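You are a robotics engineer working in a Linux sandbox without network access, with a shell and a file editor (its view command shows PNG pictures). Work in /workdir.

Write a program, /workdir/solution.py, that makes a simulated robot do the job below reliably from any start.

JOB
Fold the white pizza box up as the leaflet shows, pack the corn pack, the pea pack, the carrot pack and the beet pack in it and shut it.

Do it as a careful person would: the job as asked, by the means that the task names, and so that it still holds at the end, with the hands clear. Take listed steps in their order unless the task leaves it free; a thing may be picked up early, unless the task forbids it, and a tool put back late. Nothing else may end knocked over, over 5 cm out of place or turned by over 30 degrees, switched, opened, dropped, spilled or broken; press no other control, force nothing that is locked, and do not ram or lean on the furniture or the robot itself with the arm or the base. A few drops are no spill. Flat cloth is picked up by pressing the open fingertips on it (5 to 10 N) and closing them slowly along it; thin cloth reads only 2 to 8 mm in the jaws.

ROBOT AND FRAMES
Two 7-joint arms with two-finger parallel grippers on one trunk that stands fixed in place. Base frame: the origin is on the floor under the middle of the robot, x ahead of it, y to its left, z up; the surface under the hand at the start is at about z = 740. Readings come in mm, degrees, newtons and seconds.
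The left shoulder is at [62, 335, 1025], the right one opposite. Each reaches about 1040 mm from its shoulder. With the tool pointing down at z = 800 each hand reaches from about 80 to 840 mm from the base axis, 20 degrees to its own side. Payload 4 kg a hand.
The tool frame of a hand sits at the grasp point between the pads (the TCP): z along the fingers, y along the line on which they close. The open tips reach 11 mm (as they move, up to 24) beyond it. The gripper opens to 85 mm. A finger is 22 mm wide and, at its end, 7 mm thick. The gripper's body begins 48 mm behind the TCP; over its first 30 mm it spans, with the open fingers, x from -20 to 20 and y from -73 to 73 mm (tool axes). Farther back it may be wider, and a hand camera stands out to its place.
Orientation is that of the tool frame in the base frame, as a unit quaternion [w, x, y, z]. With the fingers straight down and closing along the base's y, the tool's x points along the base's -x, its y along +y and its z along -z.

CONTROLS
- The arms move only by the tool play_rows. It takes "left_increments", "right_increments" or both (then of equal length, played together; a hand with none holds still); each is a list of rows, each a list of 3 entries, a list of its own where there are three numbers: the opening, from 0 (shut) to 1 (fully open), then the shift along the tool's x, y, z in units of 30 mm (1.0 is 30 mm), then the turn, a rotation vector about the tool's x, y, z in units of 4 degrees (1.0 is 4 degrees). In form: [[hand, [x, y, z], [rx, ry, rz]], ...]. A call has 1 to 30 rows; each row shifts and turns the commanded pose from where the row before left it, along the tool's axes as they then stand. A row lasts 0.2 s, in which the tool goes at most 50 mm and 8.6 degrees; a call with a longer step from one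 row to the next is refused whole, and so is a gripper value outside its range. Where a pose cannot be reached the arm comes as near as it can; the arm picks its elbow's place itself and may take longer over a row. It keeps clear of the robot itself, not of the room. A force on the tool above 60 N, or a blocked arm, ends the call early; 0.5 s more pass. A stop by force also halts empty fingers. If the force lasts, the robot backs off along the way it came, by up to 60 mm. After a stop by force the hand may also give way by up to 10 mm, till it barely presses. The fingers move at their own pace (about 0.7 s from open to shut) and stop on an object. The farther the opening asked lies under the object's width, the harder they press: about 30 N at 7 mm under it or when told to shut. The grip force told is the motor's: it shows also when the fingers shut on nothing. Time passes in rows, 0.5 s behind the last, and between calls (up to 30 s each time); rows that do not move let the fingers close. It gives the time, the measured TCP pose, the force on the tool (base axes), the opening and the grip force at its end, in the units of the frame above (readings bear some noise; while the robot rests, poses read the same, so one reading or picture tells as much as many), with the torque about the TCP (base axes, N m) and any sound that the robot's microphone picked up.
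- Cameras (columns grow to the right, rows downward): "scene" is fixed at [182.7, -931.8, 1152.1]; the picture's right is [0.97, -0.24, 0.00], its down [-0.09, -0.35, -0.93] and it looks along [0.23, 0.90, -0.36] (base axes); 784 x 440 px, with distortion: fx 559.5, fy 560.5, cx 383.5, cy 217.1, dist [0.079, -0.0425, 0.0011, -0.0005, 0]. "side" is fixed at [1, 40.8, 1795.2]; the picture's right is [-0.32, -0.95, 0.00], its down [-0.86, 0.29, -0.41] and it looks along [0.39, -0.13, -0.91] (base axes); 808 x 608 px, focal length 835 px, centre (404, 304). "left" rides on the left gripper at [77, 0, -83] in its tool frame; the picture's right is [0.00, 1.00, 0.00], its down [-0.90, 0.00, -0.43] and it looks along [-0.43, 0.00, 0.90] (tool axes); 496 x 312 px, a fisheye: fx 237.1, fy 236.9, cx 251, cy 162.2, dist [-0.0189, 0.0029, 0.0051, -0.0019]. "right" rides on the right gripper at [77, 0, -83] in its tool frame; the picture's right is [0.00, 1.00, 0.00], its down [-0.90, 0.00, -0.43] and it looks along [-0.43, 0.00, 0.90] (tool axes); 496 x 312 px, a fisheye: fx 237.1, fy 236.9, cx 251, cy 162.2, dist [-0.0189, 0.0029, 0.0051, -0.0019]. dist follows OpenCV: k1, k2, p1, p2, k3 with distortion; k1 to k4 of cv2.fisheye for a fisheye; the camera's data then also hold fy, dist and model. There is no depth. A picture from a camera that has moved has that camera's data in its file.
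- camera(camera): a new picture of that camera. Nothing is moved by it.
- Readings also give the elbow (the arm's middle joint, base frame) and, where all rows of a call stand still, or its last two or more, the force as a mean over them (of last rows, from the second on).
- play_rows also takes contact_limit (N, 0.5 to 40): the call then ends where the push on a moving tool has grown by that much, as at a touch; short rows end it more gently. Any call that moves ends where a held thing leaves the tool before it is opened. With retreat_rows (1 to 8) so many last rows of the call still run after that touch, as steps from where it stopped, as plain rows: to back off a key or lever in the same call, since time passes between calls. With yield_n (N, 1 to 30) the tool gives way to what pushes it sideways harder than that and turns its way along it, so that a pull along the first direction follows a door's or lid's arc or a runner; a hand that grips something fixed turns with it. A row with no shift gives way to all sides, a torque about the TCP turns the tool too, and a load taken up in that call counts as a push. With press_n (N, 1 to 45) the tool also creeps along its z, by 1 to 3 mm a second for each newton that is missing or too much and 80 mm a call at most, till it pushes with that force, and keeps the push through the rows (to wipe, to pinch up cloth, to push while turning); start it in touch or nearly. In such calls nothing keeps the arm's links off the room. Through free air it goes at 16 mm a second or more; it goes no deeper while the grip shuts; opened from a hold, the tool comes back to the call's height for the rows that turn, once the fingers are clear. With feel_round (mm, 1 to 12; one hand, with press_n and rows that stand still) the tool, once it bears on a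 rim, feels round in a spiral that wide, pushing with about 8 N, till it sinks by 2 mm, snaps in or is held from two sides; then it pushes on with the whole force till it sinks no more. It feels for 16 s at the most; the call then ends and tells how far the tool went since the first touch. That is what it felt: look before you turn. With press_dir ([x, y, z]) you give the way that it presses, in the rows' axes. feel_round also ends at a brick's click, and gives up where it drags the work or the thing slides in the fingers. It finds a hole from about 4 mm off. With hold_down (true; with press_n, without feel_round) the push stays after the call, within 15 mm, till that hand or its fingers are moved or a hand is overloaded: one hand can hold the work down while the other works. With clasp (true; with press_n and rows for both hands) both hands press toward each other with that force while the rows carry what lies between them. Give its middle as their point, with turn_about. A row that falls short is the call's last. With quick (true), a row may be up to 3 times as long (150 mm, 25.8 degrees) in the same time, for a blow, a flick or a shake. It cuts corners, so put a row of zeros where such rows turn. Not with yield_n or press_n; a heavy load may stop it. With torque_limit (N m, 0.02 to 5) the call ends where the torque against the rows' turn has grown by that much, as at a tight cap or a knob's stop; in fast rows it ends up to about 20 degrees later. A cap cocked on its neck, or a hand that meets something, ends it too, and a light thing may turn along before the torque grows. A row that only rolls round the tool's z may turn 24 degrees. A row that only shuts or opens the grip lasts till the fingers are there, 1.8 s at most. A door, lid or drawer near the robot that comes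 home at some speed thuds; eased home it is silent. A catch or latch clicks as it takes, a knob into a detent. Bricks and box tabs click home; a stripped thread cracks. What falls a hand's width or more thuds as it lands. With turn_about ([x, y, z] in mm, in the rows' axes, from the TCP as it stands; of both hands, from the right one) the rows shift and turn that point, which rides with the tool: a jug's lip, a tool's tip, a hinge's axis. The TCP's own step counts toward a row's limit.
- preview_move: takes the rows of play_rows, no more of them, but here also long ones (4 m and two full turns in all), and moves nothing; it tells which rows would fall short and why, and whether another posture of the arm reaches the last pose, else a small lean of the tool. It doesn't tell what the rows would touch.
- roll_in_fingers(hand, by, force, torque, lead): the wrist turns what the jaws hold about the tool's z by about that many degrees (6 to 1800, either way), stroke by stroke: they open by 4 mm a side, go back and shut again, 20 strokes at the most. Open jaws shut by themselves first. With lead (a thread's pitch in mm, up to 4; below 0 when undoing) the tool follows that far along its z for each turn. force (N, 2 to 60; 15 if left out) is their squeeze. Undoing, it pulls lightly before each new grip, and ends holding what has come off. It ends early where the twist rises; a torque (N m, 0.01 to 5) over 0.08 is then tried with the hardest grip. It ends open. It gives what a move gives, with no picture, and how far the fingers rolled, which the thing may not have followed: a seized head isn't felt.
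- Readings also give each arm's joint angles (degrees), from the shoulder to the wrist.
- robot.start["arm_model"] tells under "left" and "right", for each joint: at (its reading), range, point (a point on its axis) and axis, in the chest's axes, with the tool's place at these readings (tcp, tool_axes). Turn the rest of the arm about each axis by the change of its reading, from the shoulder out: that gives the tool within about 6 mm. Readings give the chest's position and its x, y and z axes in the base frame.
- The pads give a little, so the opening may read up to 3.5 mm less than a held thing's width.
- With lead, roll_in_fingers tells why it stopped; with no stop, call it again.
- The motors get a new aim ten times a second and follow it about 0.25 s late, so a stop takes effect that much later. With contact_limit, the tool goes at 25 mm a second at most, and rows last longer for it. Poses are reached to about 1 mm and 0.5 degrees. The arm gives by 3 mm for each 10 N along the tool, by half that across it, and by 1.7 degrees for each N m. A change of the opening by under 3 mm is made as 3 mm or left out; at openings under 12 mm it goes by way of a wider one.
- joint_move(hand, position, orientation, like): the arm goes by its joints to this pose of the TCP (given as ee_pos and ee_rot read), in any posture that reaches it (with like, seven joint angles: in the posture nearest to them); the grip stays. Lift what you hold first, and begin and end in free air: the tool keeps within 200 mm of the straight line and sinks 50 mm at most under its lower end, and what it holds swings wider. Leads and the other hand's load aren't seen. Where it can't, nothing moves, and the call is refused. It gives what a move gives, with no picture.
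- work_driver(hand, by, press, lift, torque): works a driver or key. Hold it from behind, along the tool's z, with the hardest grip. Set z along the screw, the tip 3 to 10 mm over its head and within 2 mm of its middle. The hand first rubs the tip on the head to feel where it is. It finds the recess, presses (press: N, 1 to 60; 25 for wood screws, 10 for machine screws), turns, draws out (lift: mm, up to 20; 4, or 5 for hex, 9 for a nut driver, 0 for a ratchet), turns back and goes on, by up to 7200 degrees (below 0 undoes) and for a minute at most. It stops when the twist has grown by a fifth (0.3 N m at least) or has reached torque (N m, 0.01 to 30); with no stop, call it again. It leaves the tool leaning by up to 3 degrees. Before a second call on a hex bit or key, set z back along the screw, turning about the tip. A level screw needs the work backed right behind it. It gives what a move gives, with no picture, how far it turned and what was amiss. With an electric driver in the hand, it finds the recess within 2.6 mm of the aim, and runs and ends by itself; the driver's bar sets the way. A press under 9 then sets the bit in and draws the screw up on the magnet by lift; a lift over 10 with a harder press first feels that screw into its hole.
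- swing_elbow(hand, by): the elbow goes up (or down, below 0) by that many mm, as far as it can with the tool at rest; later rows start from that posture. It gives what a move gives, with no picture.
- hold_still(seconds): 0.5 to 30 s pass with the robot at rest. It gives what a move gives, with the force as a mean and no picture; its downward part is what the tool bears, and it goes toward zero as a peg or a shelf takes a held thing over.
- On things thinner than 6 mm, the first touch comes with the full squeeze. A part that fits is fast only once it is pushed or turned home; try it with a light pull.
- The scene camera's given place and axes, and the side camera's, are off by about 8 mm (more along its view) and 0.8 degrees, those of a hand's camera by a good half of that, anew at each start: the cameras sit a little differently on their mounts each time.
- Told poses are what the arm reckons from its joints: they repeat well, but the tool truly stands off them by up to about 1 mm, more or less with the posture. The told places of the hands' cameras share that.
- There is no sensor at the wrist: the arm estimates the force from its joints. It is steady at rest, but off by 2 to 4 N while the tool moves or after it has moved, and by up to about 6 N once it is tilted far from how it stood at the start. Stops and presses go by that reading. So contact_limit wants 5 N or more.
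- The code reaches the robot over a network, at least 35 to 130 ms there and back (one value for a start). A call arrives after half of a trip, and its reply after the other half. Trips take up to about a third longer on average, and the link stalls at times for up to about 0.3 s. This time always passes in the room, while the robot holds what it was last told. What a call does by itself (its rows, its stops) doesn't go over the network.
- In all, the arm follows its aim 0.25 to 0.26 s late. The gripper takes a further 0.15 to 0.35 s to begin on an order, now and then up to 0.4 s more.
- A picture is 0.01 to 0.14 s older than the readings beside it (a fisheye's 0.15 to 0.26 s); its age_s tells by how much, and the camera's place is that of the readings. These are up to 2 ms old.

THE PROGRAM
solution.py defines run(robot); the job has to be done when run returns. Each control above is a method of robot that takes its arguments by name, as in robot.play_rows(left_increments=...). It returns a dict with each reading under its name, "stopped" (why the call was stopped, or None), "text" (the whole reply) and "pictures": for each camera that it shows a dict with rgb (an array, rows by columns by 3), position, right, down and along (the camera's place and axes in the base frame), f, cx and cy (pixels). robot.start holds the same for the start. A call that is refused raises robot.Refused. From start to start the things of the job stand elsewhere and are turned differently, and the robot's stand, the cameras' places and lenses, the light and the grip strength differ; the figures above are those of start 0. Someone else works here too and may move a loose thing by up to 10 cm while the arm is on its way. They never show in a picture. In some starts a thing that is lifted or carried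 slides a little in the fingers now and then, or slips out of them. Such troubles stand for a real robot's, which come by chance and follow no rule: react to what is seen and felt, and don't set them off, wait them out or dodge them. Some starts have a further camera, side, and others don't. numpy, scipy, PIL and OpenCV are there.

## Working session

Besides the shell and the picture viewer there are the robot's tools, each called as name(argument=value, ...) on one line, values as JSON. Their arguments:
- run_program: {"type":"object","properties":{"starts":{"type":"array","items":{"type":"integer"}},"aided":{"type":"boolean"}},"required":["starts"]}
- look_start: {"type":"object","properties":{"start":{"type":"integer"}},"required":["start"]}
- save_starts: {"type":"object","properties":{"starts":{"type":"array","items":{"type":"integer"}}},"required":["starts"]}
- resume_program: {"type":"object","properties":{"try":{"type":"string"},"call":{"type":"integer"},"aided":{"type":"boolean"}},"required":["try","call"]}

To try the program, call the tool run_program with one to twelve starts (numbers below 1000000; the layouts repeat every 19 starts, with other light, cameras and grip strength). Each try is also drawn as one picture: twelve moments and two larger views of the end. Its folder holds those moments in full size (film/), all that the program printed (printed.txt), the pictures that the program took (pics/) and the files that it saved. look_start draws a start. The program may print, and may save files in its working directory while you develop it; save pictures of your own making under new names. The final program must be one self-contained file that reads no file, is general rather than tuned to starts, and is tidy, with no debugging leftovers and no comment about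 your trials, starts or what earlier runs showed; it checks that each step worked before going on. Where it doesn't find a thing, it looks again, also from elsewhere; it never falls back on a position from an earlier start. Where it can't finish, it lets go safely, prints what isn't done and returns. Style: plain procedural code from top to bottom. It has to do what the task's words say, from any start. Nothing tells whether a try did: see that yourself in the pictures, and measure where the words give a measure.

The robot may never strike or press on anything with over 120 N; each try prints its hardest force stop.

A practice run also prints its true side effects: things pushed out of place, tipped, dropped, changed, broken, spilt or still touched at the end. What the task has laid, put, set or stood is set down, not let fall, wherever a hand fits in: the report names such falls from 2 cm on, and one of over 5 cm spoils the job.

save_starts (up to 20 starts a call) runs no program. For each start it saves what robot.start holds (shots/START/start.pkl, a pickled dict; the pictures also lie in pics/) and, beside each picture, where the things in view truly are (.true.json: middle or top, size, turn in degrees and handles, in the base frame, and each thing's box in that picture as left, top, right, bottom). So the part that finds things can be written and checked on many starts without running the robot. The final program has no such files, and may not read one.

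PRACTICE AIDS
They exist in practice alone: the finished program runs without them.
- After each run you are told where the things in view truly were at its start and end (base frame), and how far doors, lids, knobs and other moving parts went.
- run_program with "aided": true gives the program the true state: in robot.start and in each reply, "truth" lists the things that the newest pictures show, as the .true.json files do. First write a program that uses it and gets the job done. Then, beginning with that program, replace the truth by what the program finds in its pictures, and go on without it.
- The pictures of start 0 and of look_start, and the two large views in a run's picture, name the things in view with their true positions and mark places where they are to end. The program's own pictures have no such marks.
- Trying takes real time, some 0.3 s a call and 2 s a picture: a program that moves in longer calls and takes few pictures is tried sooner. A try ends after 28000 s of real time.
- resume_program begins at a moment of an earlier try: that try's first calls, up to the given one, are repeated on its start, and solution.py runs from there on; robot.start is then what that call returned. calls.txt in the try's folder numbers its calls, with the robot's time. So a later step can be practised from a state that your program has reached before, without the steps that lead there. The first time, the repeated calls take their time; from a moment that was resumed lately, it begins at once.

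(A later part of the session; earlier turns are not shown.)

```bash
cd /workdir && cat dev/p0_head.py dev/p1_motion.py
```

```text
"""Folds the pizza box, packs the four vegetable packs in it and shuts it.

Lengths are in mm, angles in degrees, forces in N. Most places are given in the box frame: its
origin is on the table under the middle of the box's base, v points toward the lid, z up, and u
across, toward the robot once the blank has been slid to its working place.
"""
import re
from collections import namedtuple
from functools import partial
from types import SimpleNamespace

import cv2
import numpy as np
from scipy.optimize import least_squares
from scipy.spatial.transform import Rotation

U, V, Z = np.eye(3)
HANDS = ('left', 'right')
TABLE = 740.0
CARD = 2.8
CAMERAS = ('left', 'right', 'scene')
PACK = (47, 61, 18)
SLOTS = {'corn pack': (35, 31), 'pea pack': (-35, 31), 'carrot pack': (35, -29), 'beet pack': (-35, -29)}

Pose = namedtuple('Pose', 'position rotation opening')
state = SimpleNamespace()


class Trouble(Exception):
    """A step did not go as it should."""


# ---------------------------------------------------------------- geometry

def unit(vector):
    return np.asarray(vector, float) / np.linalg.norm(vector)


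def turn(axis, angle):
    return Rotation.from_rotvec(unit(axis) * np.radians(angle)).as_matrix()


def polar(radius, angle):
    return radius * np.array([np.cos(np.radians(angle)), np.sin(np.radians(angle))])


def wrap(angle, period=360):
    return (angle + period / 2) % period - period / 2


def panel(parent, out, hinge, corners):
    """A piece of the blank that is creased to its parent at `hinge` mm along `out`."""
    corners = np.array(corners, float)
    if cv2.contourArea(corners.astype(np.float32), True) < 0:
        corners = corners[::-1]
    rim, tangents = [], []
    for a, b in zip(corners, np.roll(corners, -1, axis=0)):
        count = int(np.linalg.norm(b - a) // 5) + 1
        rim += [[*(a + (b - a) * (i + 0.5) / count), 0] for i in range(count)]
        tangents += [unit([*(b - a), 0])] * count
    rim, normals = np.array(rim), np.cross(tangents, Z)
    sides = np.unique(normals, axis=0)
    return SimpleNamespace(parent=parent, out=out, hinge=hinge, length=(rim @ out).max() - hinge, rim=rim,
                           tangents=np.array(tangents), normals=normals, bounds=np.c_[sides, (rim @ sides.T).max(axis=0)])


def cut_blank():
    def both_halves(*half):
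        return [*half, *[(-u, v) for u, v in half[::-1]]]

    panels = {
        'base': panel(None, V, 0, both_halves((81.5, -86.7), (81.5, 86.6))),
        'front wall': panel('base', -V, 86.7, both_halves((81.5, -86.7), (81.5, -136.5))),
        'wall top': panel('front wall', -V, 136.5, both_halves((78.7, -136.5), (78.7, -143.4))),
        'inner wall': panel('wall top', -V, 143.4, both_halves(
            (78.7, -143.4), (75.8, -191.4), (61, -191.4), (61, -194.4), (28, -194.4), (28, -191.4))),
        'back wall': panel('base', V, 86.6, both_halves((81.5, 86.6), (81.5, 137))),
        'lid': panel('back wall', V, 137, both_halves((76.7, 137), (76.7, 299.5))),
        'flap': panel('lid', V, 299.5, both_halves((72, 299.5), (60.2, 340.4)))}
    for name, s in (('near', 1), ('far', -1)):
        side = [(81.5, -83.1), (131.7, -83.1), (131.7, 83.1), (81.5, 83.1)]
        ear = [(84.5, 83.1), (129.2, 83.1), (129.2, 122.5), (119.2, 142.3), (84.5, 142.3)]
        wing = [(76.7, 143.5), (86, 146), (92.5, 150.5), (100.7, 159), (109, 172), (118.2, 189.5), (118.2, 276.3),
                (76.7, 292.6)]
        panels[name + ' side'] = panel('base', s * U, 81.5, np.multiply(side, [s, 1]))
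        panels[name + ' back ear'] = panel(name + ' side', V, 83.1, np.multiply(ear, [s, 1]))
        panels[name + ' front ear'] = panel(name + ' side', -V, 83.1, np.multiply(ear, [s, -1]))
        panels[name + ' wing'] = panel('lid', s * U, 76.7, np.multiply(wing, [s, 1]))
    return panels


def cut_rims(panels):
    """For the rim points of all panels, whether they lie on a cut edge and not on a crease."""
    beyond = np.vstack([piece.rim + piece.normals for piece in panels.values()])
    return ~np.any([np.all(beyond @ piece.bounds[:, :3].T < piece.bounds[:, 3], axis=1) for piece in panels.values()], axis=0)


PANELS = cut_blank()
CUT = cut_rims(PANELS)
TRAY = [name for name in PANELS if re.search('side|front|wall top|inner', name)]


def panel_frames(box):
    """For each panel the rotation and shift that take it from the flat blank to the base frame.

    `box` holds x, y and yaw of the box frame and, under each panel's name, the angle of its crease.
    """
    frames = {'base': (turn(Z, box['yaw']), np.array([box['x'], box['y'], TABLE + CARD / 2]))}
    for name, piece in PANELS.items():
        if piece.parent:
            rotation, shift = frames[piece.parent]
            folded = rotation @ turn([piece.out[1], -piece.out[0], 0], box[name])
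            frames[name] = (folded, shift + (rotation - folded) @ piece.out * piece.hinge)
    return frames



# ---------------------------------------------------------------- poses of the hands

def tool(camera_side, lean_to=U, lean=0):
    """The tool's axes with the fingers down, the camera on one side and the wrist leaning over."""
    return turn(np.cross(Z, lean_to), lean) @ np.column_stack([camera_side, np.cross(camera_side, Z), -Z])


def tip_reach(opening):
    """How far the fingertips stand beyond the TCP."""
    return np.interp(opening, [0, 20, 30, 40, 50, 60, 70, 85], [24, 24, 23.4, 22.5, 21, 18.9, 16.2, 11])


def from_box(point):
    return turn(Z, state.box['yaw']) @ point + [state.box['x'], state.box['y'], TABLE]


def to_box(point):
    return (point - from_box(np.zeros(3))) @ turn(Z, state.box['yaw'])


def place(point, rotation, opening, offset=(0, 0)):
    """The pose that has the fingertips, or the spot `offset` beside their middle, at a point of the box frame."""
    rotation = turn(Z, state.box['yaw']) @ rotation
    return Pose(from_box(point) - rotation @ [*offset, tip_reach(opening)], rotation, opening)


def place_finger(point, rotation, opening, side, back=False):
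    """The pose that has the tip of the finger on `side` at the point, with its pad or with its back."""
    return place(point, rotation, opening, (0, np.sign(rotation[:, 1] @ side) * (opening / 2 + 7 * back)))


# ---------------------------------------------------------------- moving the arms

UPRIGHT = {'left': [35, 20, 0, 95, 0, 65, -35], 'right': [5, 15, 0, 100, 0, 65, -5]}
LEANING = [15, 30, 0, 130, -85, 40, 60]
WRIST_STOP = {'left': -245, 'right': -160}


def call(control, **arguments):
    reply = getattr(state.robot, control)(**arguments)
    if 'left_ee_pos' in reply:
        state.reading = reply
    state.clicks += ''.join(re.findall('heard:.*', reply['text'])).count('click')
    return reply


def width(hand):
    return state.reading[hand + '_gripper_width']


def force(hand):
    """The force on the tool, in the box frame."""
    return state.reading[hand + '_ft_force'] @ turn(Z, state.box['yaw'])


def measured(hand):
    opening = state.command[hand].opening if hand in state.command else np.clip(width(hand), 0, 85)
    rotation = Rotation.from_quat(np.roll(state.reading[hand + '_ee_rot'], -1)).as_matrix()
    return Pose(np.array(state.reading[hand + '_ee_pos'], float), rotation, opening)


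def shifted(hand, by):
    """The hand's commanded pose, moved along the box frame's axes."""
    pose = state.command[hand]
    return pose._replace(position=pose.position + turn(Z, state.box['yaw']) @ by)


def row_to(hand, pose):
    """The row that takes the commanded pose to `pose`, or as far toward it as one row may."""
    position, rotation, _ = state.command[hand]
    shift = (pose.position - position) @ rotation
    twist = Rotation.from_matrix(rotation.T @ pose.rotation).as_rotvec()
    share = 1 / max(1, np.linalg.norm(shift) / 49, np.degrees(np.linalg.norm(twist)) / 8.5)
    shift, twist = share * shift, share * twist
    state.command[hand] = Pose(position + rotation @ shift, rotation @ Rotation.from_rotvec(twist).as_matrix(),
                               pose.opening)
    return [float(pose.opening / 85), (shift / 30).tolist(), (np.degrees(twist) / 4).tolist()]


def path(hand, poses, step=45, twist_step=8):
    """The poses, one for each row, that lead from the commanded pose through `poses`."""
    steps = []
    for start, end in zip([state.command[hand], *poses], poses):
        shift = end.position - start.position
        twist = Rotation.from_matrix(start.rotation.T @ end.rotation).as_rotvec()
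        count = int(np.ceil(max(1, np.linalg.norm(shift) / step, np.degrees(np.linalg.norm(twist)) / twist_step)))
        steps += [Pose(start.position + share * shift, start.rotation @ Rotation.from_rotvec(share * twist).as_matrix(),
                       end.opening) for share in np.arange(1, count + 1) / count]
    return steps


def play(paths, rest=0, **limits):
    """Plays each hand's path and `rest` still rows. With a limit given, a stop is an ordinary end."""
    paths = {hand: steps + steps[-1:] * (max(map(len, paths.values())) + rest - len(steps))
             for hand, steps in paths.items()}
    while any(paths.values()):
        rows = {hand + '_increments': [row_to(hand, pose) for pose in steps[:30]] for hand, steps in paths.items()}
        stopped = call('play_rows', **rows, **limits)['stopped']
        played = 30
        if stopped:
            # A stop takes the command from both hands, so a hand that was pressing has to be sent there again.
            paths = {hand: paths.get(hand, [state.command[hand]] * max(map(len, paths.values()))) for hand in HANDS}
            paths = {hand: steps + steps[-1:] for hand, steps in paths.items()}
            state.command = {hand: measured(hand) for hand in HANDS}
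            if limits:
                return
            if 'left the tool' not in stopped:
                raise Trouble('the arm was stopped: ' + stopped)
            row = re.search(r'row (\d+)', stopped)
            played = max(1, int(row.group(1)) - 1 if row else min(30, len(paths['left']) - 1))
        paths = {hand: steps[played:] for hand, steps in paths.items()}


def go(hand, *poses, step=45, twist_step=8, **options):
    play({hand: path(hand, poses, step, twist_step)}, **options)


def grip(hand, opening, rest=0):
    go(hand, state.command[hand]._replace(opening=opening), rest=rest)


def wrist_angle(hand, rotation):
    """The heading of the tool's camera side, counted from where the wrist runs into its stop."""
    side = rotation[:, 0] + rotation[2, 0] * (rotation[:, 2] - Z) / (1 - rotation[2, 2])
    return (np.degrees(np.arctan2(side[1], side[0])) - WRIST_STOP[hand]) % 360


def route(hand, goal, height):
    """The path up to `height`, across and down to the goal, with the wrist turning the way that it can."""
    start = state.command[hand]
    up, over = (pose._replace(position=np.maximum(pose.position, [-np.inf, -np.inf, TABLE + height]))
                for pose in (start, goal))
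    first, last = wrist_angle(hand, start.rotation), wrist_angle(hand, goal.rotation)
    between = [Pose(up.position + share * (over.position - up.position),
                    tool([*polar(1, WRIST_STOP[hand] + first + share * (last - first)), 0]), goal.opening)
               for share in np.linspace(0, 1, int(abs(last - first) // 80) + 2)[1:-1]]
    return path(hand, [up, *between, over, goal])


def travel(goals, height=120):
    """Takes the hands through free air to their goals and lets them come to rest there."""
    play({hand: route(hand, goal, height) for hand, goal in goals.items()}, rest=2)
    for hand, goal in goals.items():
        state.command[hand] = measured(hand)
        if np.linalg.norm(state.command[hand].position - goal.position) > 5:
            raise Trouble(f'the {hand} hand does not get where it should')


def swing(hand, pose, posture):
    """Takes the hand to the pose with its arm in the given posture."""
    orientation = np.roll(Rotation.from_matrix(pose.rotation).as_quat(), 1)
    call('joint_move', hand=hand, position=pose.position.tolist(), orientation=orientation.tolist(), like=posture)
    state.command[hand] = measured(hand)


def press(hand, push):
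    """Lowers the command of a hand that is in touch until it bears down with `push`."""
    for _ in range(3):
        felt = force(hand)[2]
        if abs(felt - push) < 0.1 * push:
            return
        sag = measured(hand).position[2] - state.command[hand].position[2]
        give = np.clip(sag / felt, 0.3, 0.6) if felt > 4 else 0.3
        go(hand, shifted(hand, -Z * give * (push - felt)), step=5)
```

```bash
cd /workdir && cat dev/p3_steps.py
```

```text
# ---------------------------------------------------------------- getting ready

def survey_pose(hand, heading, height, lean=0):
    side = np.array([*polar(1, heading), 0])
    middle = from_box(75 * V)[1] + (160 if hand == 'left' else -160)
    return Pose([420, middle, TABLE + height] - 15 * side, tool(side, -side, lean), 85)


def overview():
    """Takes both hands high over the table and returns what all cameras see from there."""
    for hand in HANDS:
        position, rotation, opening = state.command[hand]
        inboard = np.clip(position, [0, -450, TABLE + 260], [450, 260, 2000])
        go(hand, Pose(np.r_[position[:2], inboard[2]], rotation, opening), Pose(inboard, rotation, opening))
    rightward = state.command['right'].position[1] > survey_pose('right', 0, 0).position[1]
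    for hand in HANDS[::-1] if rightward else HANDS:
        swing(hand, survey_pose(hand, 0, 280, 12), UPRIGHT[hand])
    play({hand: [state.command[hand]._replace(opening=85)] for hand in HANDS})
    return look(*CAMERAS)


def survey():
    """Finds the flat blank, and from several views of it the true mount of each camera."""
    for _ in range(3):
        state.mounts = dict.fromkeys(CAMERAS, np.zeros(6))
        pictures = overview()
        box = search_box(pictures, state.box, range(0, 360, 4))
        for view in ((-85, 150), (0, 130, 20), (80, 150)):
            play({hand: path(hand, [survey_pose(hand, *view)]) for hand in HANDS}, rest=2)
            pictures += look(*HANDS)
        box, mounts, misses = fit_box(pictures, box, cameras=CAMERAS, spans=(20, 10, 5, 3))
        if np.sum(misses < 1) > 800 and all(fits(picture, box, mounts[picture['camera']]) for picture in pictures):
            state.box, state.mounts = box, mounts
            return
    raise Trouble('the blank is not to be found')


def slide_box(pictures, preferred):
    """Slides the box to a free place where both hands can work on it."""
    state.spot = choose_spot(pictures, preferred)
    upright = tool(-U)
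    for _ in range(8):
        if state.locked:
            grips = {'left': ([0, -83.3, 28], 40)}
        else:
            grips = {'left': ([0, -45, 0], 0), 'right': ([np.clip(from_box(240 * V)[0] - 400, -55, 0), 240, 0], 0)}
        if distance(state.box, state.spot) < 10:
            return
        travel({hand: place(point + 110 * Z, upright, opening) for hand, (point, opening) in grips.items()})
        if locate() > 12 or distance(state.box, state.spot) < 10:
            continue
        for height, step in ((10, 45), (-2, 5)):
            play({hand: path(hand, [place(point + height * Z, upright, opening)], step)
                  for hand, (point, opening) in grips.items()})
        grip('left', 0)
        start, paths = state.box, {hand: [] for hand in grips}
        for share in np.linspace(0, 1, int(distance(start, state.spot) // 10) + 3):
            state.box = dict(start, **{key: start[key] + share * (state.spot[key] - start[key]) for key in state.spot})
            for hand, (point, _) in grips.items():
                paths[hand].append(place(point - 2 * Z, upright, 0))
        play(paths)
        grip('left', grips['left'][1])
        travel({hand: shifted(hand, 110 * Z) for hand in grips}, height=0)
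        locate()
    if distance(state.box, state.spot) > 30:
        raise Trouble('the box cannot be slid to its working place')


# ---------------------------------------------------------------- folding

def hold(hand, u, v, push, brace=0):
    """Holds the card down with the shut fingers of one hand, leaning away from the other hand."""
    away = -1 if hand == 'left' else 1
    other = 'right' if hand == 'left' else 'left'

    def at(height):
        return place([u, v, height], tool(V, away * V, 25), 0, (11 * away, 0))

    travel({other: place([0, v - 205 * away, 130], tool(V), 85)})
    travel({hand: at(100)})
    if locate() > 25 or distance(state.box, state.spot) > 45:
        raise Trouble('the box has been moved')
    travel({hand: at(8)}, height=0)
    go(hand, at(-4), step=6)
    press(hand, push)
    if brace:
        go(hand, shifted(hand, brace * U))


def tries(hand, view, name, least):
    """Counts the tries at a crease, until the cameras show that it stays bent by `least`."""
    for count in range(6):
        travel({hand: view}, height=105)
        if locate(name) > 15:
            raise Trouble('the box has been moved')
        if state.box[name] >= least:
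            return
        if count < 5:
            yield count
    raise Trouble(f'the {name} does not stay folded')


def crease_poses(hinge, out):
    """Poses of a hand whose outer finger works across a crease, by that fingertip's place from the crease."""
    def at(spot, tilt, opening=85):
        return place_finger(hinge + spot[0] * out + spot[1] * Z, tool(V if out[0] else -U, out, tilt), opening, out)
    return at


def pry(hand, at, out, length, push):
    """Presses a finger's pad against the edge of a flat panel and lifts it by friction. Tells if it came up."""
    travel({hand: at((length + 7, 10), 3)}, height=105)
    travel({hand: at((length + 7, 4), 3)}, height=0)
    idle = force(hand) @ out
    radius = length - 0.6 * push
    go(hand, at((length + 7, -2), 3), at((radius, -2), 3), step=4)
    missing = push - (force(hand) @ out - idle)
    if missing > 1.5:
        radius -= 0.6 * missing
        go(hand, at((radius, -2), 3), step=4)
    for angles, step in (((6, 12, 18), 2), ((24, 30, 36), 2), ((42, 48, 54), 4)):
        go(hand, *[at(polar(radius - min(3, a / 6), a), max(3, a / 3 - 3)) for a in angles], step=step)
    return force(hand) @ out - idle > 3


def fold_up(hand, name, v, peak, least):
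    """Bends a side or a wing well past upright, so that it springs back to about upright."""
    piece = PANELS[name]
    at = crease_poses(piece.hinge * piece.out + v * V, piece.out)
    radius = piece.length - 9
    for count in tries(hand, place(65 * piece.out + [0, v, 115], tool(V), 85), name, least):
        if state.box[name] > 25:
            travel({hand: at((piece.length + 7, 15), 15)}, height=105)
        elif not pry(hand, at, piece.out, piece.length, 12 + count):
            continue
        go(hand, at(polar(radius - 5, 60), 22), at(polar(radius - 6, 73), 20), step=6)
        state.box[name] = 70
        locate()
        go(hand, at(polar(radius + 2, 72), 15), step=8)
        grip(hand, 24)
        go(hand, *[at(polar(radius, a), 20, 24) for a in np.linspace(120, peak, 5)], step=8)
        call('hold_still', seconds=10)
        go(hand, *[at(polar(radius, a), 10, 24) for a in (130, 110, 90, 70)], at((18, 75), 10, 24), step=15)


def turn_ear_in(hand, side, end):
    """Sweeps an ear round its upright crease, low down where it does not tip the side over."""
    s, e = (1 if side == 'near' else -1), (1 if end == 'back' else -1)

    def at(angle, height=None):
        cos, sin = polar(1, angle)
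        radius, gap = np.interp(angle, [30, 90], [50, 44]), CARD / 2 + 7 * abs(cos) + 11 * abs(sin)
        return place([s * (84 - radius * sin + gap * cos), e * (83 + radius * cos + gap * sin),
                      height or np.interp(angle, [30, 90], [11, 22])], tool(V), 0)

    for _ in tries(hand, place([60 * s, 90 * e, 105], tool(V), 0), f'{side} {end} ear', 76):
        travel({hand: at(-30)}, height=105)
        go(hand, *map(at, (-15, 0, 15, 30, 45, *np.linspace(60, 158, 7))), step=12, rest=10)
        go(hand, *map(at, np.linspace(158, 75, 4)), at(75, 80), step=20)


def square_side(hand, side):
    """Pushes a side upright again after the work on its ears has pulled it outward."""
    s = 1 if side == 'near' else -1
    travel({hand: place([115 * s, -30, 30], tool(V), 0)}, height=105)
    go(hand, place([91 * s, -30, 30], tool(V), 0), step=8, rest=3)
    go(hand, place([110 * s, -30, 30], tool(V), 0), step=8)


def fold_sides():
    hold('right', -12, 40, 45, brace=3)
    fold_up('left', 'near side', -30, 146, 72)
    hold('left', 12, -35, 45, brace=-3)
    fold_up('right', 'far side', 35, 146, 72)


def fold_back_ears():
    hold('left', 0, -35, 30)
    for side in ('far', 'near'):
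        turn_ear_in('right', side, 'back')


def fold_front_ears():
    hold('right', 0, 35, 30)
    for side in ('far', 'near'):
        turn_ear_in('left', side, 'front')
        square_side('left', side)


def raise_front_wall():
    """Bends the inner wall until its edge stands off the table, then lifts the whole wall by that edge."""
    at, lift = crease_poses(-141 * V, -V), crease_poses(-86.7 * V, -V)
    for count in tries('left', place([0, -150, 130], tool(-U), 85), 'front wall', 25):
        if not pry('left', at, -V, 49.5, 8 + count):
            continue
        go('left', at(polar(48, 45), 10), at(polar(48, 30), 10), at((58, 12), 15), at((56, 2), 20), step=12)
        arc = [lift(spot, 20) for spot in ((86, 2), (81, 19), (72, 36), (50, 61), (26, 74), (0, 78), (-14, 77))]
        go('left', *arc, step=10, rest=10)
        go('left', *arc[5:2:-1], lift((80, 60), 20), lift((85, 110), 5), step=20)
        state.box['inner wall'] = 14


def roll_inner_wall():
    """With the front wall between the fingers, rolls the inner wall over the ears and down inside."""
    def at(v, z, tilt, opening=46):
        return place_finger([-50, v, z], tool(-U, -V, tilt), opening, V)

    swing('left', at(-175, 130, 45), LEANING)
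    go('left', at(-175, 66, 45), rest=3)
    go('left', at(-135, 66, 45), at(-100, 78, 45), at(-66, 79, 45), step=12)
    go('left', at(-56, 73, 45), at(-51.5, 62, 40), at(-51, 50, 35), step=5, twist_step=3)
    for pose in ((-53.5, 39, 20, 37), (-60, 33, 8, 28), (-74, 28, 0, 18), (-78.3, 22, 0, 10)):
        go('left', at(*pose), step=5, twist_step=3)


def press_tabs_home():
    """While the left hand keeps the rolled wall together, the right one presses it down into its slots."""
    def at(height):
        return place([62, -79, height], tool(V, V, 22), 0)

    travel({'right': at(70)}, height=100)
    go('right', at(54), step=6)
    for push in (15, 25, 35):
        press('right', push)
    grip('left', 0, rest=2)
    if state.clicks < 2:
        press('right', 45)
    go('right', at(80))
    grip('left', 40, rest=2)
    travel({'right': place([0, 130, 130], tool(V), 85)})
    go('left', place([-50, -83, 120], tool(-U), 40))
    swing('left', place([0, -83, 130], tool(-U), 40), UPRIGHT['left'])


def fold_front_wall():
    hold('right', 0, 35, 30)
    raise_front_wall()
    roll_inner_wall()
    press_tabs_home()
    state.box.update(dict.fromkeys(TRAY, 89.5))
    locate('front wall')
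    state.locked = state.box['front wall'] > 82
    if not state.locked:
        raise Trouble('the tabs of the front wall are not home')


def fold_wings():
    hold('right', -15, 280, 45, brace=3)
    fold_up('left', 'near wing', 208, 160, 87)
    hold('left', 25, 178, 45, brace=-3)
    fold_up('right', 'far wing', 255, 160, 87)


def fold_flap():
    """Leaves the flap short of square: its spring against the front wall is what keeps the lid shut."""
    hold('left', 0, 160, 45)
    piece = PANELS['flap']
    at = crease_poses(piece.hinge * V - 35 * U, V)
    for count in tries('right', place([-35, 330, 115], tool(-U), 85), 'flap', 45):
        if state.box['flap'] > 25:
            travel({'right': at((piece.length + 7, 10), 15)}, height=105)
        elif not pry('right', at, V, piece.length, 12 + count):
            continue
        go('right', at(polar(29, 62), 20), *[at(polar(33, a), 15) for a in (75, 85, 100)], step=8)
        call('hold_still', seconds=5)
        go('right', *[at(polar(33, a), 30) for a in (80, 60, 40)], at((45, 70), 20), step=12)


def on_lid(wall, lid, along, off):
    """The point `along` the lid and `off` its middle plane, with back wall and lid bent by these angles."""
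    return np.r_[0, (86.6, CARD / 2) + polar(50.4, wall) + polar(along, wall + lid) + polar(off, wall + lid + 90)]


def raise_back_wall():
    """Lifts the lid by its flap until a finger fits under it, then pushes the back wall upright."""
    def on_wall(v, z):
        return place_finger([0, v, z], tool(-U, -V, 40), 0, -V, back=True)

    def on_flap(wall, lid, flap, radius=20, opening=0):
        point = on_lid(wall, lid, 162.5, 0) + np.r_[0, polar(radius, wall + lid + flap)]
        return place(point, tool(-U, V, 90 - wall - lid - flap), opening)

    def under_lid(wall, lid, along):
        lean = np.interp(wall + lid, [60, 130], [50, 10])
        return place(on_lid(wall, lid, along, -CARD / 2), tool(V, V, lean), 0, (-11, 0))

    travel({'left': place([0, -130, 130], tool(-U), 0)})
    swing('left', on_wall(-130, 130), LEANING)
    for _ in tries('right', place([0, 340, 170], tool(-U), 85), 'back wall', 25):
        travel({'left': on_wall(-84.5, 66)}, height=0)
        go('left', on_wall(-84.5, 48), step=6)
        press('left', 25)
        if state.box['back wall'] + state.box['lid'] < 25:
            rest = state.box['back wall'], state.box['lid'], state.box['flap'] + 8
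            travel({'right': on_flap(*rest, 60, 32)}, height=80)
            go('right', on_flap(*rest, 20, 32), step=15)
            grip('right', 0)
            lift = ((0, 8, 62), (0, 16, 60), (0, 24, 58), (5, 30, 56), (12, 33, 54), (20, 35, 52), (27, 35, 52),
                    (34, 35, 52), (42, 35, 52))
            go('right', *[on_flap(*bend) for bend in lift if sum(bend[:2]) > sum(rest[:2])], step=20, rest=10)
            go('right', *[on_flap(*bend, 56) for bend in ((36, 30), (30, 25), (25, 20), (20, 16))], step=20)
            grip('right', 32)
            go('right', on_flap(20, 16, 56, 70, 32), place([0, 340, 190], tool(-U), 85), rest=1)
            state.box.update({'back wall': 18, 'lid': 15})
            locate('back wall')
            if state.box['back wall'] + state.box['lid'] < 25:
                continue
        travel({'right': under_lid(10, 8, 200)}, height=150)
        stroke = ((10, 8, 140), (18, 15, 140), (25, 25, 140), (35, 32, 140), (45, 38, 142), (55, 42, 145),
                  (65, 44, 148), (74, 45, 150), (89, 36, 150))
        go('right', *[under_lid(*bend) for bend in stroke], step=20, rest=15)
        go('right', *[under_lid(*bend, 148) for bend in ((74, 42), (60, 38), (48, 28), (36, 18), (28, 12))],
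           under_lid(24, 10, 230), step=30)
        state.box['lid'] = 17
    go('left', on_wall(-90, 70), on_wall(-130, 130))
    swing('left', place([0, -130, 130], tool(-U), 0), UPRIGHT['left'])


# ---------------------------------------------------------------- packing and shutting

def over_pack(pack, height, opening):
    """The left hand across a pack's narrow side, with its tips `height` over the pack's underside."""
    rotation = tool([*polar(1, wrap(pack.yaw + 90, 180)), 0])
    return Pose(pack.top + (height - PACK[2] + tip_reach(PACK[0])) * Z, rotation, opening)


def take_pack(name):
    for _ in range(3):
        pack = seek_pack(name)
        travel({'left': over_pack(pack, 75, 66)}, height=100)
        pack = refine_pack(look('left')[0], name, pack)
        if pack:
            break
    else:
        raise Trouble(f'the {name} is not where it seemed to be')
    travel({'left': over_pack(pack, 30, 66)}, height=0)
    go('left', over_pack(pack, 5, 66), step=5, contact_limit=8)
    grip('left', PACK[0] - 4)
    if abs(width('left') - PACK[0]) > 3:
        raise Trouble(f'the {name} is not between the fingers')


def put_pack_in(name):
    u, v = SLOTS[name]

    def at(height, forward=0):
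        return place([u, v - forward, height], tool(-U), PACK[0])._replace(opening=PACK[0] - 4)

    take_pack(name)
    for _ in range(3):
        travel({'left': at(75, 4 * (v < 0))}, height=95)
        if width('left') < PACK[0] - 3:
            raise Trouble(f'the {name} has slipped out')
        if locate() < 10:
            break
    go('left', at(60, 4 * (v < 0)), at(24, 4 * (v < 0)), step=15)
    go('left', at(18, 4 * (v < 0)), at(15), at(10.5), step=4, contact_limit=8)
    grip('left', PACK[0] + 6)
    go('left', shifted('left', 65 * Z), step=15)
    travel({'left': place([u + 20, v, 110], tool(-U), 85)}, height=0)
    slot = SimpleNamespace(top=from_box([u, v, CARD + PACK[2]]), yaw=state.box['yaw'] + 90)
    if not refine_pack(look('left')[0], name, slot):
        raise Trouble(f'the {name} does not lie in its place')


def shut_lid():
    """The right hand's two fingers bring back wall and lid over, and the left hand tucks the flap in."""
    def lead(v, z, lean):
        return place_finger([0, v, z], tool(-U, -V, lean), 0, V, back=True)

    def fork(v, z, lean, side):
        return place_finger([0, v, z], tool(-U, V, lean), 85, side)

    travel({'left': place([0, -130, 130], tool(-U), 0)})
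    swing('left', lead(-125, 130, 40), LEANING)
    travel({'right': place([0, 340, 170], tool(-U), 85)})
    if locate() > 25:
        raise Trouble('the box has been moved')
    go('left', lead(-110, 44, 48))
    go('left', lead(-89, 44, 48), step=10)
    travel({'right': fork(230, 66, 38, -V)}, height=130)
    go('right', fork(120, 66, 38, -V), fork(80, 66, 36, -V), step=12)
    go('right', fork(57, 76, 34, -V), fork(34, 81, 32, -V), fork(88, 38, 31, V), step=10)
    go('left', lead(-120, 44, 48), lead(-125, 105, 25), lead(-98, 103, 25), step=20)
    go('left', lead(-88, 93, 25), lead(-78, 88, 25), lead(-66, 88, 25), step=5)
    shares = np.linspace(0.1, 1, 10)
    play({'left': [lead(-66, 88 - 28 * share, 25) for share in shares],
          'right': [fork(88, 38, 31 - 11 * share, V) for share in shares]})
    go('left', lead(-100, 64, 25), lead(-100, 100, 20), lead(-55, 100, 20), step=15)
    go('left', lead(-55, 52, 20), step=6)
    call('hold_still', seconds=5)
    go('right', fork(110, 45, 20, V), fork(160, 130, 10, V), step=15)
    go('left', lead(-55, 70, 20), lead(-130, 130, 30), step=15)
    call('hold_still', seconds=5)
    state.box.update({'back wall': 88, 'lid': 93, 'flap': 87})
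    locate('lid')
    if state.box['back wall'] + state.box['lid'] < 176:
        raise Trouble('the lid does not stay down')


# ---------------------------------------------------------------- the job

def let_go():
    """Sets down a pack that is still held, frees the card and draws both hands back."""
    if PACK[0] - 3 < width('left') and state.command['left'].opening == PACK[0] - 4:
        go('left', shifted('left', (TABLE + 28 - state.command['left'].position[2]) * Z), step=5, contact_limit=6)
    for hand in HANDS:
        if width(hand) > state.command[hand].opening + 1.5:
            grip(hand, min(85, width(hand) + 15))
    for hand in HANDS:
        position, rotation, opening = state.command[hand]
        back = max(0, TABLE + 200 - position[2])
        go(hand, Pose(position - back * rotation[:, 2], rotation, opening), step=20)


def do_step(work, preferred, afresh):
    """Does one step. After a mishap it looks at the whole table again and starts that step over."""
    for attempt in range(4):
        try:
            if attempt or afresh:
                let_go()
                pictures = overview()
                locate(pictures=pictures)
                slide_box(pictures, preferred)
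            return work()
        except (Trouble, state.robot.Refused) as trouble:
            print('Setback:', trouble)
    raise Trouble('it went wrong again and again')


def run(robot):
    state.robot, state.reading = robot, robot.start
    state.command, state.clicks, state.locked = {}, 0, False
    state.command = {hand: measured(hand) for hand in HANDS}
    tray_spot, lid_spot = dict(x=400, y=-130, yaw=180), dict(x=400, y=-45, yaw=180)
    state.box = dict.fromkeys(PANELS, 0) | tray_spot
    steps = [('fold the sides up', fold_sides, tray_spot),
             ('turn the back ears in', fold_back_ears, tray_spot),
             ('turn the front ears in', fold_front_ears, tray_spot),
             ('fold and lock the front wall', fold_front_wall, tray_spot),
             ('fold the wings', fold_wings, lid_spot),
             ('fold the flap', fold_flap, lid_spot),
             ('raise the back wall', raise_back_wall, lid_spot),
             *[(f'pack the {name}', partial(put_pack_in, name), lid_spot) for name in SLOTS],
             ('shut the lid', shut_lid, lid_spot)]
    try:
        survey()
        last_spot = None
        while steps:
            _, work, spot = steps[0]
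            do_step(work, spot, afresh=spot is not last_spot)
            last_spot = steps.pop(0)[2]
        print('The box is folded, packed and shut.')
    except (Trouble, robot.Refused) as trouble:
        print(f'Giving up: {trouble}. Not done:', ', '.join(step[0] for step in steps))
    let_go()
```

```bash
cd /workdir && cat dev/p2_vision.py dev/p2b_track.py
```

```text
# ---------------------------------------------------------------- pictures

GRID = 4.0
GRID_X, GRID_Y = np.meshgrid(np.arange(60, 900, GRID), np.arange(-760, 560, GRID))


def project(picture, points):
    """Pixels of base-frame points; points behind the camera land far outside the picture."""
    x, y, z = np.moveaxis((points - picture['position']) @ picture['axes'], -1, 0)
    k = picture.get('dist')
    if picture.get('model') == 'fisheye':
        radius = np.hypot(x, y) + 1e-9
        t = np.arctan2(radius, z)
        t2 = np.minimum(t, 1.3) ** 2
        scale = t * (1 + t2 * (k[0] + t2 * (k[1] + t2 * (k[2] + t2 * k[3])))) / radius
        a, b = x * scale, y * scale
    else:
        a, b = x / np.maximum(z, 1), y / np.maximum(z, 1)
        if k is not None:
            r2 = np.minimum(a * a + b * b, 1)
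            scale = 1 + r2 * (k[0] + r2 * (k[1] + r2 * k[4]))
            a, b = (a * scale + 2 * k[2] * a * b + k[3] * (r2 + 2 * a * a),
                    b * scale + 2 * k[3] * a * b + k[2] * (r2 + 2 * b * b))
    return np.stack([picture['f'] * a + picture['cx'], picture.get('fy', picture['f']) * b + picture['cy']], -1)


def sample(image, pixels):
    """The image's values at the pixels; zero outside it."""
    maps = pixels.reshape(-1, *pixels.shape[-2:]).astype(np.float32)
    values = cv2.remap(np.asarray(image, np.float32), maps[..., 0], maps[..., 1], cv2.INTER_LINEAR)
    return values.reshape(pixels.shape[:-1] + image.shape[2:])


def tint(rgb):
    """High for wood and for the card's brown cut edges, low for the card's white faces."""
    return np.log((rgb[..., 0] + 8) / (rgb[..., 2] + 8))


def prepare(raw):
    """The picture with masks of wood and card, and with a whiteness that is nil on wood in any light."""
    rgb = cv2.GaussianBlur(np.asarray(raw['rgb'], np.float32), (0, 0), 0.6)
    wood = (tint(rgb) > 0.6) & (rgb[..., 0] > 55)
    red, green, blue = np.median(rgb[wood], axis=0) if wood.any() else (150, 100, 60)
    card = (abs(tint(rgb) - 0.2) < 0.25) & (rgb[..., 0] > 0.9 * green)
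    layers = np.dstack([tint(rgb), rgb[..., 2] - rgb[..., 0] * blue / red]).astype(np.float32)
    return dict(raw, rgb=rgb, wood=wood, card=card, layers=layers, wood_tint=tint(np.array([red, green, blue])),
                position=np.array(raw['position'], float), axes=np.column_stack([raw['right'], raw['down'], raw['along']]))


def remount(picture, error):
    """The picture with its camera shifted by error[:3] and turned by error[3:], in the camera's axes."""
    return dict(picture, position=picture['position'] + picture['axes'] @ error[:3],
                axes=picture['axes'] @ Rotation.from_rotvec(np.radians(error[3:])).as_matrix())


def table_map(picture, image):
    """The image laid out on the grid that covers the table."""
    return sample(image, project(picture, np.dstack([GRID_X, GRID_Y, np.full_like(GRID_X, TABLE)])))


def fill(shape, outlines):
    mask = np.zeros(shape[:2], np.uint8)
    for outline in outlines:
        cv2.fillPoly(mask, [np.round(np.clip(outline, -2000, 2000) * 8).astype(np.int32)], 1, shift=3)
    return mask


def grow(mask, cells):
    disc = cv2.getStructuringElement(cv2.MORPH_ELLIPSE, (2 * abs(cells) + 1,) * 2)
    return (cv2.dilate if cells > 0 else cv2.erode)(mask.astype(np.uint8), disc)


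# ---------------------------------------------------------------- finding the box

def outlines(box):
    return [PANELS[name].rim @ rotation.T + shift for name, (rotation, shift) in panel_frames(box).items()]


def silhouette(picture, box):
    return fill(picture['rgb'].shape, [project(picture, outline) for outline in outlines(box)])


def search_box(pictures, box, yaws):
    """The place, anywhere on the table, where the box's shape best covers card and is ringed by wood."""
    maps = [table_map(picture, picture['card'].astype(float) - picture['wood']) for picture in pictures]
    best = (-np.inf, box)
    for yaw in yaws:
        score = 0
        for picture, seen in zip(pictures, maps):
            eye = picture['position']
            shadows = [eye + (points - eye) * (eye[2] - TABLE) / np.maximum(eye[2] - points[:, 2:], 20)
                       for points in outlines(dict(box, yaw=yaw))]
            shape = fill((201, 201), [(points[:, :2] - [box['x'], box['y']]) / GRID + 100 for points in shadows])
            score = score + cv2.filter2D(seen, -1, 3.0 * shape - 2.0 * grow(shape, 5), borderType=cv2.BORDER_CONSTANT)
        cell = np.unravel_index(np.argmax(score), score.shape)
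        if score[cell] > best[0]:
            best = (score[cell], dict(box, x=GRID_X[cell], y=GRID_Y[cell], yaw=yaw))
    return best[1]


def rim_points(frames, eye):
    """Points round all panels, on the faces turned toward the eye."""
    return np.vstack([PANELS[name].rim @ rotation.T + shift + np.sign((eye - shift) @ rotation[:, 2]) * rotation[:, 2] * CARD / 2
                      for name, (rotation, shift) in frames.items()])


def covered(frames, eye, points, beyond):
    """Whether the line from the eye to each point, drawn on by the share `beyond`, goes through card."""
    hit = np.zeros(len(points), bool)
    for name, (rotation, shift) in frames.items():
        start, rays = (eye - shift) @ rotation, (points - eye) @ rotation
        share = (np.sign(start[2]) * CARD / 2 - start[2]) / (rays[:, 2] + 1e-9)
        spots = start + share[:, None] * rays
        piece = PANELS[name]
        inside = np.all(spots @ piece.bounds[:, :3].T <= piece.bounds[:, 3], axis=1)
        hit |= inside & (share > 0) & (share < 1 + beyond)
    return hit


def match_edges(picture, box, span):
    """Pairs rim points with steps from white card to wood or to a brown cut edge, within `span` pixels.

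    Returns the points' numbers, the steps' pixels and the directions across them.
    """
    frames, eye = panel_frames(box), picture['position']
    points = rim_points(frames, eye)
    out = np.vstack([PANELS[name].normals @ rotation.T for name, (rotation, _) in frames.items()])
    along = np.vstack([PANELS[name].tangents @ rotation.T for name, (rotation, _) in frames.items()])
    cut_shows = CUT & (np.sum(out * (eye - points), axis=1) > 0.4 * np.linalg.norm(eye - points, axis=1))
    bare_behind = ~covered(frames, eye, points + 4 * out, 9)
    chosen = np.flatnonzero((cut_shows | bare_behind) & ~covered(frames, eye, points, -0.004))
    pixels, beside, outside = (project(picture, (points + by)[chosen]) for by in (0, along, out))
    across = (beside - pixels)[:, ::-1] * [1, -1]
    across *= (np.sign(np.sum(across * (outside - pixels), axis=1)) / (np.linalg.norm(across, axis=1) + 1e-9))[:, None]

    steps = np.arange(-span - 2, span + 2.1, 0.5)
    brown, white = np.moveaxis(sample(picture['layers'], pixels[:, None] + steps[:, None] * across[:, None]), -1, 0)
    likely = ((brown[:, 8:] > np.maximum(brown[:, :-8] + 0.14, 0.4)) & (brown[:, :-8] < 0.6)
              & (white[:, :-8] > np.maximum(1.6 * white[:, 8:], 15)))
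    fall = np.maximum(white[:, 3:-5] - white[:, 5:-3], 0)
    peak = np.argmax(fall * likely / (1 + (steps[4:-4] / span) ** 2), axis=1)
    weights = fall ** 2 * (abs(np.arange(fall.shape[1]) - peak[:, None]) <= 3) + 1e-9
    offsets = weights @ steps[4:-4] / weights.sum(axis=1)
    found = (fall * likely).max(axis=1) > 4
    return chosen[found], (pixels + offsets[:, None] * across)[found], across[found]


def fit_box(pictures, box, loose=(), cameras=(), spans=(12, 5, 3)):
    """Fits the box's place, the creases named in `loose` and the mounts of `cameras` to the outline seen.

    Returns the box, the mounts' errors and how far each matched rim point lies off its edge (pixels).
    """
    names = ['x', 'y', 'yaw', *loose]
    freedom = np.array([50, 50, 20] + [10] * len(loose) + [5, 5, 5, 0.7, 0.7, 0.7] * len(cameras))

    def changed(change):
        errors = dict(zip(cameras, change[len(names):].reshape(-1, 6)))
        views = [remount(p, errors[p['camera']]) if p['camera'] in errors else p for p in pictures]
        return dict(box, **{name: box[name] + by for name, by in zip(names, change)}), errors, views

    def misses(change, matches):
        trial, _, views = changed(change)
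        frames = panel_frames(trial)
        return np.concatenate([np.sum((project(view, rim_points(frames, view['position'])[chosen]) - edge) * across, axis=1)
                               for view, (chosen, edge, across) in zip(views, matches)] + [change / freedom])

    change = np.zeros(len(freedom))
    for span in spans:
        trial, _, views = changed(change)
        matches = [match_edges(view, trial, span) for view in views]
        fit = least_squares(misses, change, args=(matches,), loss='cauchy', f_scale=span / 4, max_nfev=12)
        change = fit.x
    return *changed(change)[:2], abs(fit.fun[:-len(freedom)])


def fits(picture, box, error=np.zeros(6)):
    """Whether the picture shows hardly any wood where the box should be."""
    inside = grow(silhouette(remount(picture, error), box), -3) > 0
    return np.sum(grow(picture['wood'], -2)[inside]) <= 0.03 * inside.sum()


def distance(box, other):
    """About how far the box's parts lie from where they would at the other place."""
    return np.hypot(box['x'] - other['x'], box['y'] - other['y']) + 2.5 * abs(wrap(box['yaw'] - other['yaw']))


def look(*cameras):
    return [dict(remount(prepare(call('camera', camera=name)['pictures'][name]), state.mounts[name]), camera=name)
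            for name in cameras]


def scan_crease(pictures, box, name):
    """The box with one crease at the angle for which most of its rim lies on edges in the pictures."""
    return max((dict(box, **{name: angle}) for angle in range(-4, 112, 4)),
               key=lambda trial: sum(len(match_edges(picture, trial, 3)[0]) for picture in pictures))


def follow_box(pictures, box, creases):
    """The box fitted to the pictures from a first guess, or None if it is not about there."""
    springy = ('back wall', 'lid', 'flap') if state.locked else ('near side', 'far side')
    loose = [name for name in springy if box[name] > 8]
    box = fit_box(pictures, box, loose, spans=(16, 6))[0]
    for name in creases:
        box = scan_crease(pictures, box, name)
    box, _, misses = fit_box(pictures, box, sorted({*loose, *creases}), spans=(6, 3))
    return box if np.sum(misses < 1.5) > 100 and all(fits(picture, box) for picture in pictures) else None


def locate(*creases, pictures=None):
    """Finds the box again and measures the named creases. Returns how far the box has moved."""
    pictures = pictures or look(*CAMERAS)
    before = state.box
    box = (follow_box(pictures, before, creases)
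           or follow_box(pictures, search_box(pictures, before, before['yaw'] + np.arange(-48, 49, 4)), creases))
    if not box:
        raise Trouble('the box does not look as it should')
    state.box = box
    return distance(box, before)


def choose_spot(pictures, preferred):
    """The place near the preferred one that leaves the most bare table round the box."""
    left, right, scene = (table_map(picture, picture['wood'] | grow(silhouette(picture, state.box), 3)) > 0.5
                          for picture in pictures)
    # The scene camera also sees the table's wooden front, which must not count as part of its top.
    taken = grow(grow((left | right | grow(scene, -7)) == 0, -2), 2).astype(np.float32)
    shape = fill((241, 241), [points[:, :2] / GRID + 120
                              for points in outlines(dict(state.box, x=0, y=0, yaw=preferred['yaw']))])
    weights = sum(weight * grow(shape, cells) for cells, weight in ((2, 3.0), (5, 3.0), (8, 0.3)))
    cost = cv2.filter2D(taken, -1, weights) + np.hypot(GRID_X - preferred['x'], GRID_Y - preferred['y'])
    cell = np.unravel_index(np.argmin(cost), cost.shape)
    return dict(preferred, x=GRID_X[cell], y=GRID_Y[cell])


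# ---------------------------------------------------------------- finding the packs

# Each vegetable's red, green and blue as shares of its white label's.
COLOURS = {'corn pack': (0.84, 0.75, 0.52), 'pea pack': (0.55, 0.64, 0.50),
           'carrot pack': (0.73, 0.50, 0.42), 'beet pack': (0.48, 0.38, 0.44)}


def hue(shares):
    red, green, blue = np.moveaxis(np.log(shares), -1, 0)
    vector = np.stack([red, 2 * (green - red), blue - red], -1)
    return vector / (np.linalg.norm(vector, axis=-1, keepdims=True) + 1e-9)


def match_label(picture, name, centre, yaw, reach, cell):
    """The best place within `reach` of `centre` for a white label across a pack of the right colour."""
    def axis(half):
        return cell * np.arange(-(half // cell), half // cell + 1)

    def mean(image, area):
        return cv2.filter2D(image, -1, area / area.sum())

    def strip(first, last):
        return mean(flat, np.outer((axis(50) - first) * (axis(50) - last) <= 0, np.ones_like(axis(19))))[likely]

    grid = axis(reach + 50)
    points = np.dstack(np.meshgrid(grid, grid, 0)) @ turn(Z, yaw).T + centre
    flat = sample(picture['rgb'], project(picture, points)) + 1
    label = np.outer(np.clip(4.5 - abs(axis(26)) / 2, 0, 1), np.clip(9.5 - abs(axis(21)) / 2, 0, 1))
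    white, whole = mean(flat, label), np.ones_like(label)
    blue = cv2.morphologyEx(flat[..., 2], cv2.MORPH_CLOSE, np.ones((int(4 // cell) | 1,) * 2))
    spread = np.sqrt(abs(mean(blue ** 2, whole) - mean(blue, whole) ** 2) + 25)
    score = (mean(blue, label) - mean(blue, 1 - label)) * label.std() / spread
    score -= 4 * np.maximum(picture['wood_tint'] - 0.7 - tint(white), 0)
    score *= np.outer(abs(grid) <= reach, abs(grid) <= reach)
    likely = score > 0.4
    for end in (1, -1):
        # Each end has this vegetable's colour rather than another's, and that colour stops with the pack.
        colour, beyond = strip(12 * end, 26 * end), strip(44 * end, 50 * end)
        seen = hue(colour / white[likely])
        nearest = np.max(seen @ hue(list(COLOURS.values())).T, axis=1, initial=0.96)
        score[likely] -= 8 * (nearest - seen @ hue(COLOURS[name]))
        score[likely] -= 3 * np.maximum(0.08 - np.ptp(np.log(colour / beyond), axis=1), 0)
    best = np.unravel_index(np.argmax(score), score.shape)
    return SimpleNamespace(score=score[best], top=points[best], yaw=yaw)


def refine_pack(picture, name, pack, least=0.5):
    """The middle of the pack's top and the heading of its narrow side; None if it is not about there."""
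    pack = max((match_label(picture, name, pack.top, pack.yaw + by, 10, 0.7) for by in range(-12, 13)),
               key=lambda match: match.score)
    return pack if pack.score > least else None


def find_pack(picture, name):
    centre = [*picture['position'][:2], TABLE + CARD + PACK[2]]
    pack = max((match_label(picture, name, centre, yaw, 270, 3) for yaw in range(0, 180, 10)),
               key=lambda match: match.score)
    return refine_pack(picture, name, pack, 0.7)


def seek_pack(name):
    """Looks for the pack from one place after another, first on the side away from the lid."""
    for x, y in ((410, 200), (340, 230), (400, 50), (460, 260), (400, -80)):
        travel({'left': Pose(np.array([x, y, TABLE + 210]), tool(U, -U, 5), 85)}, height=150)
        pack = find_pack(look('left')[0], name)
        if pack:
            return pack
    raise Trouble(f'the {name} is not to be seen')
```

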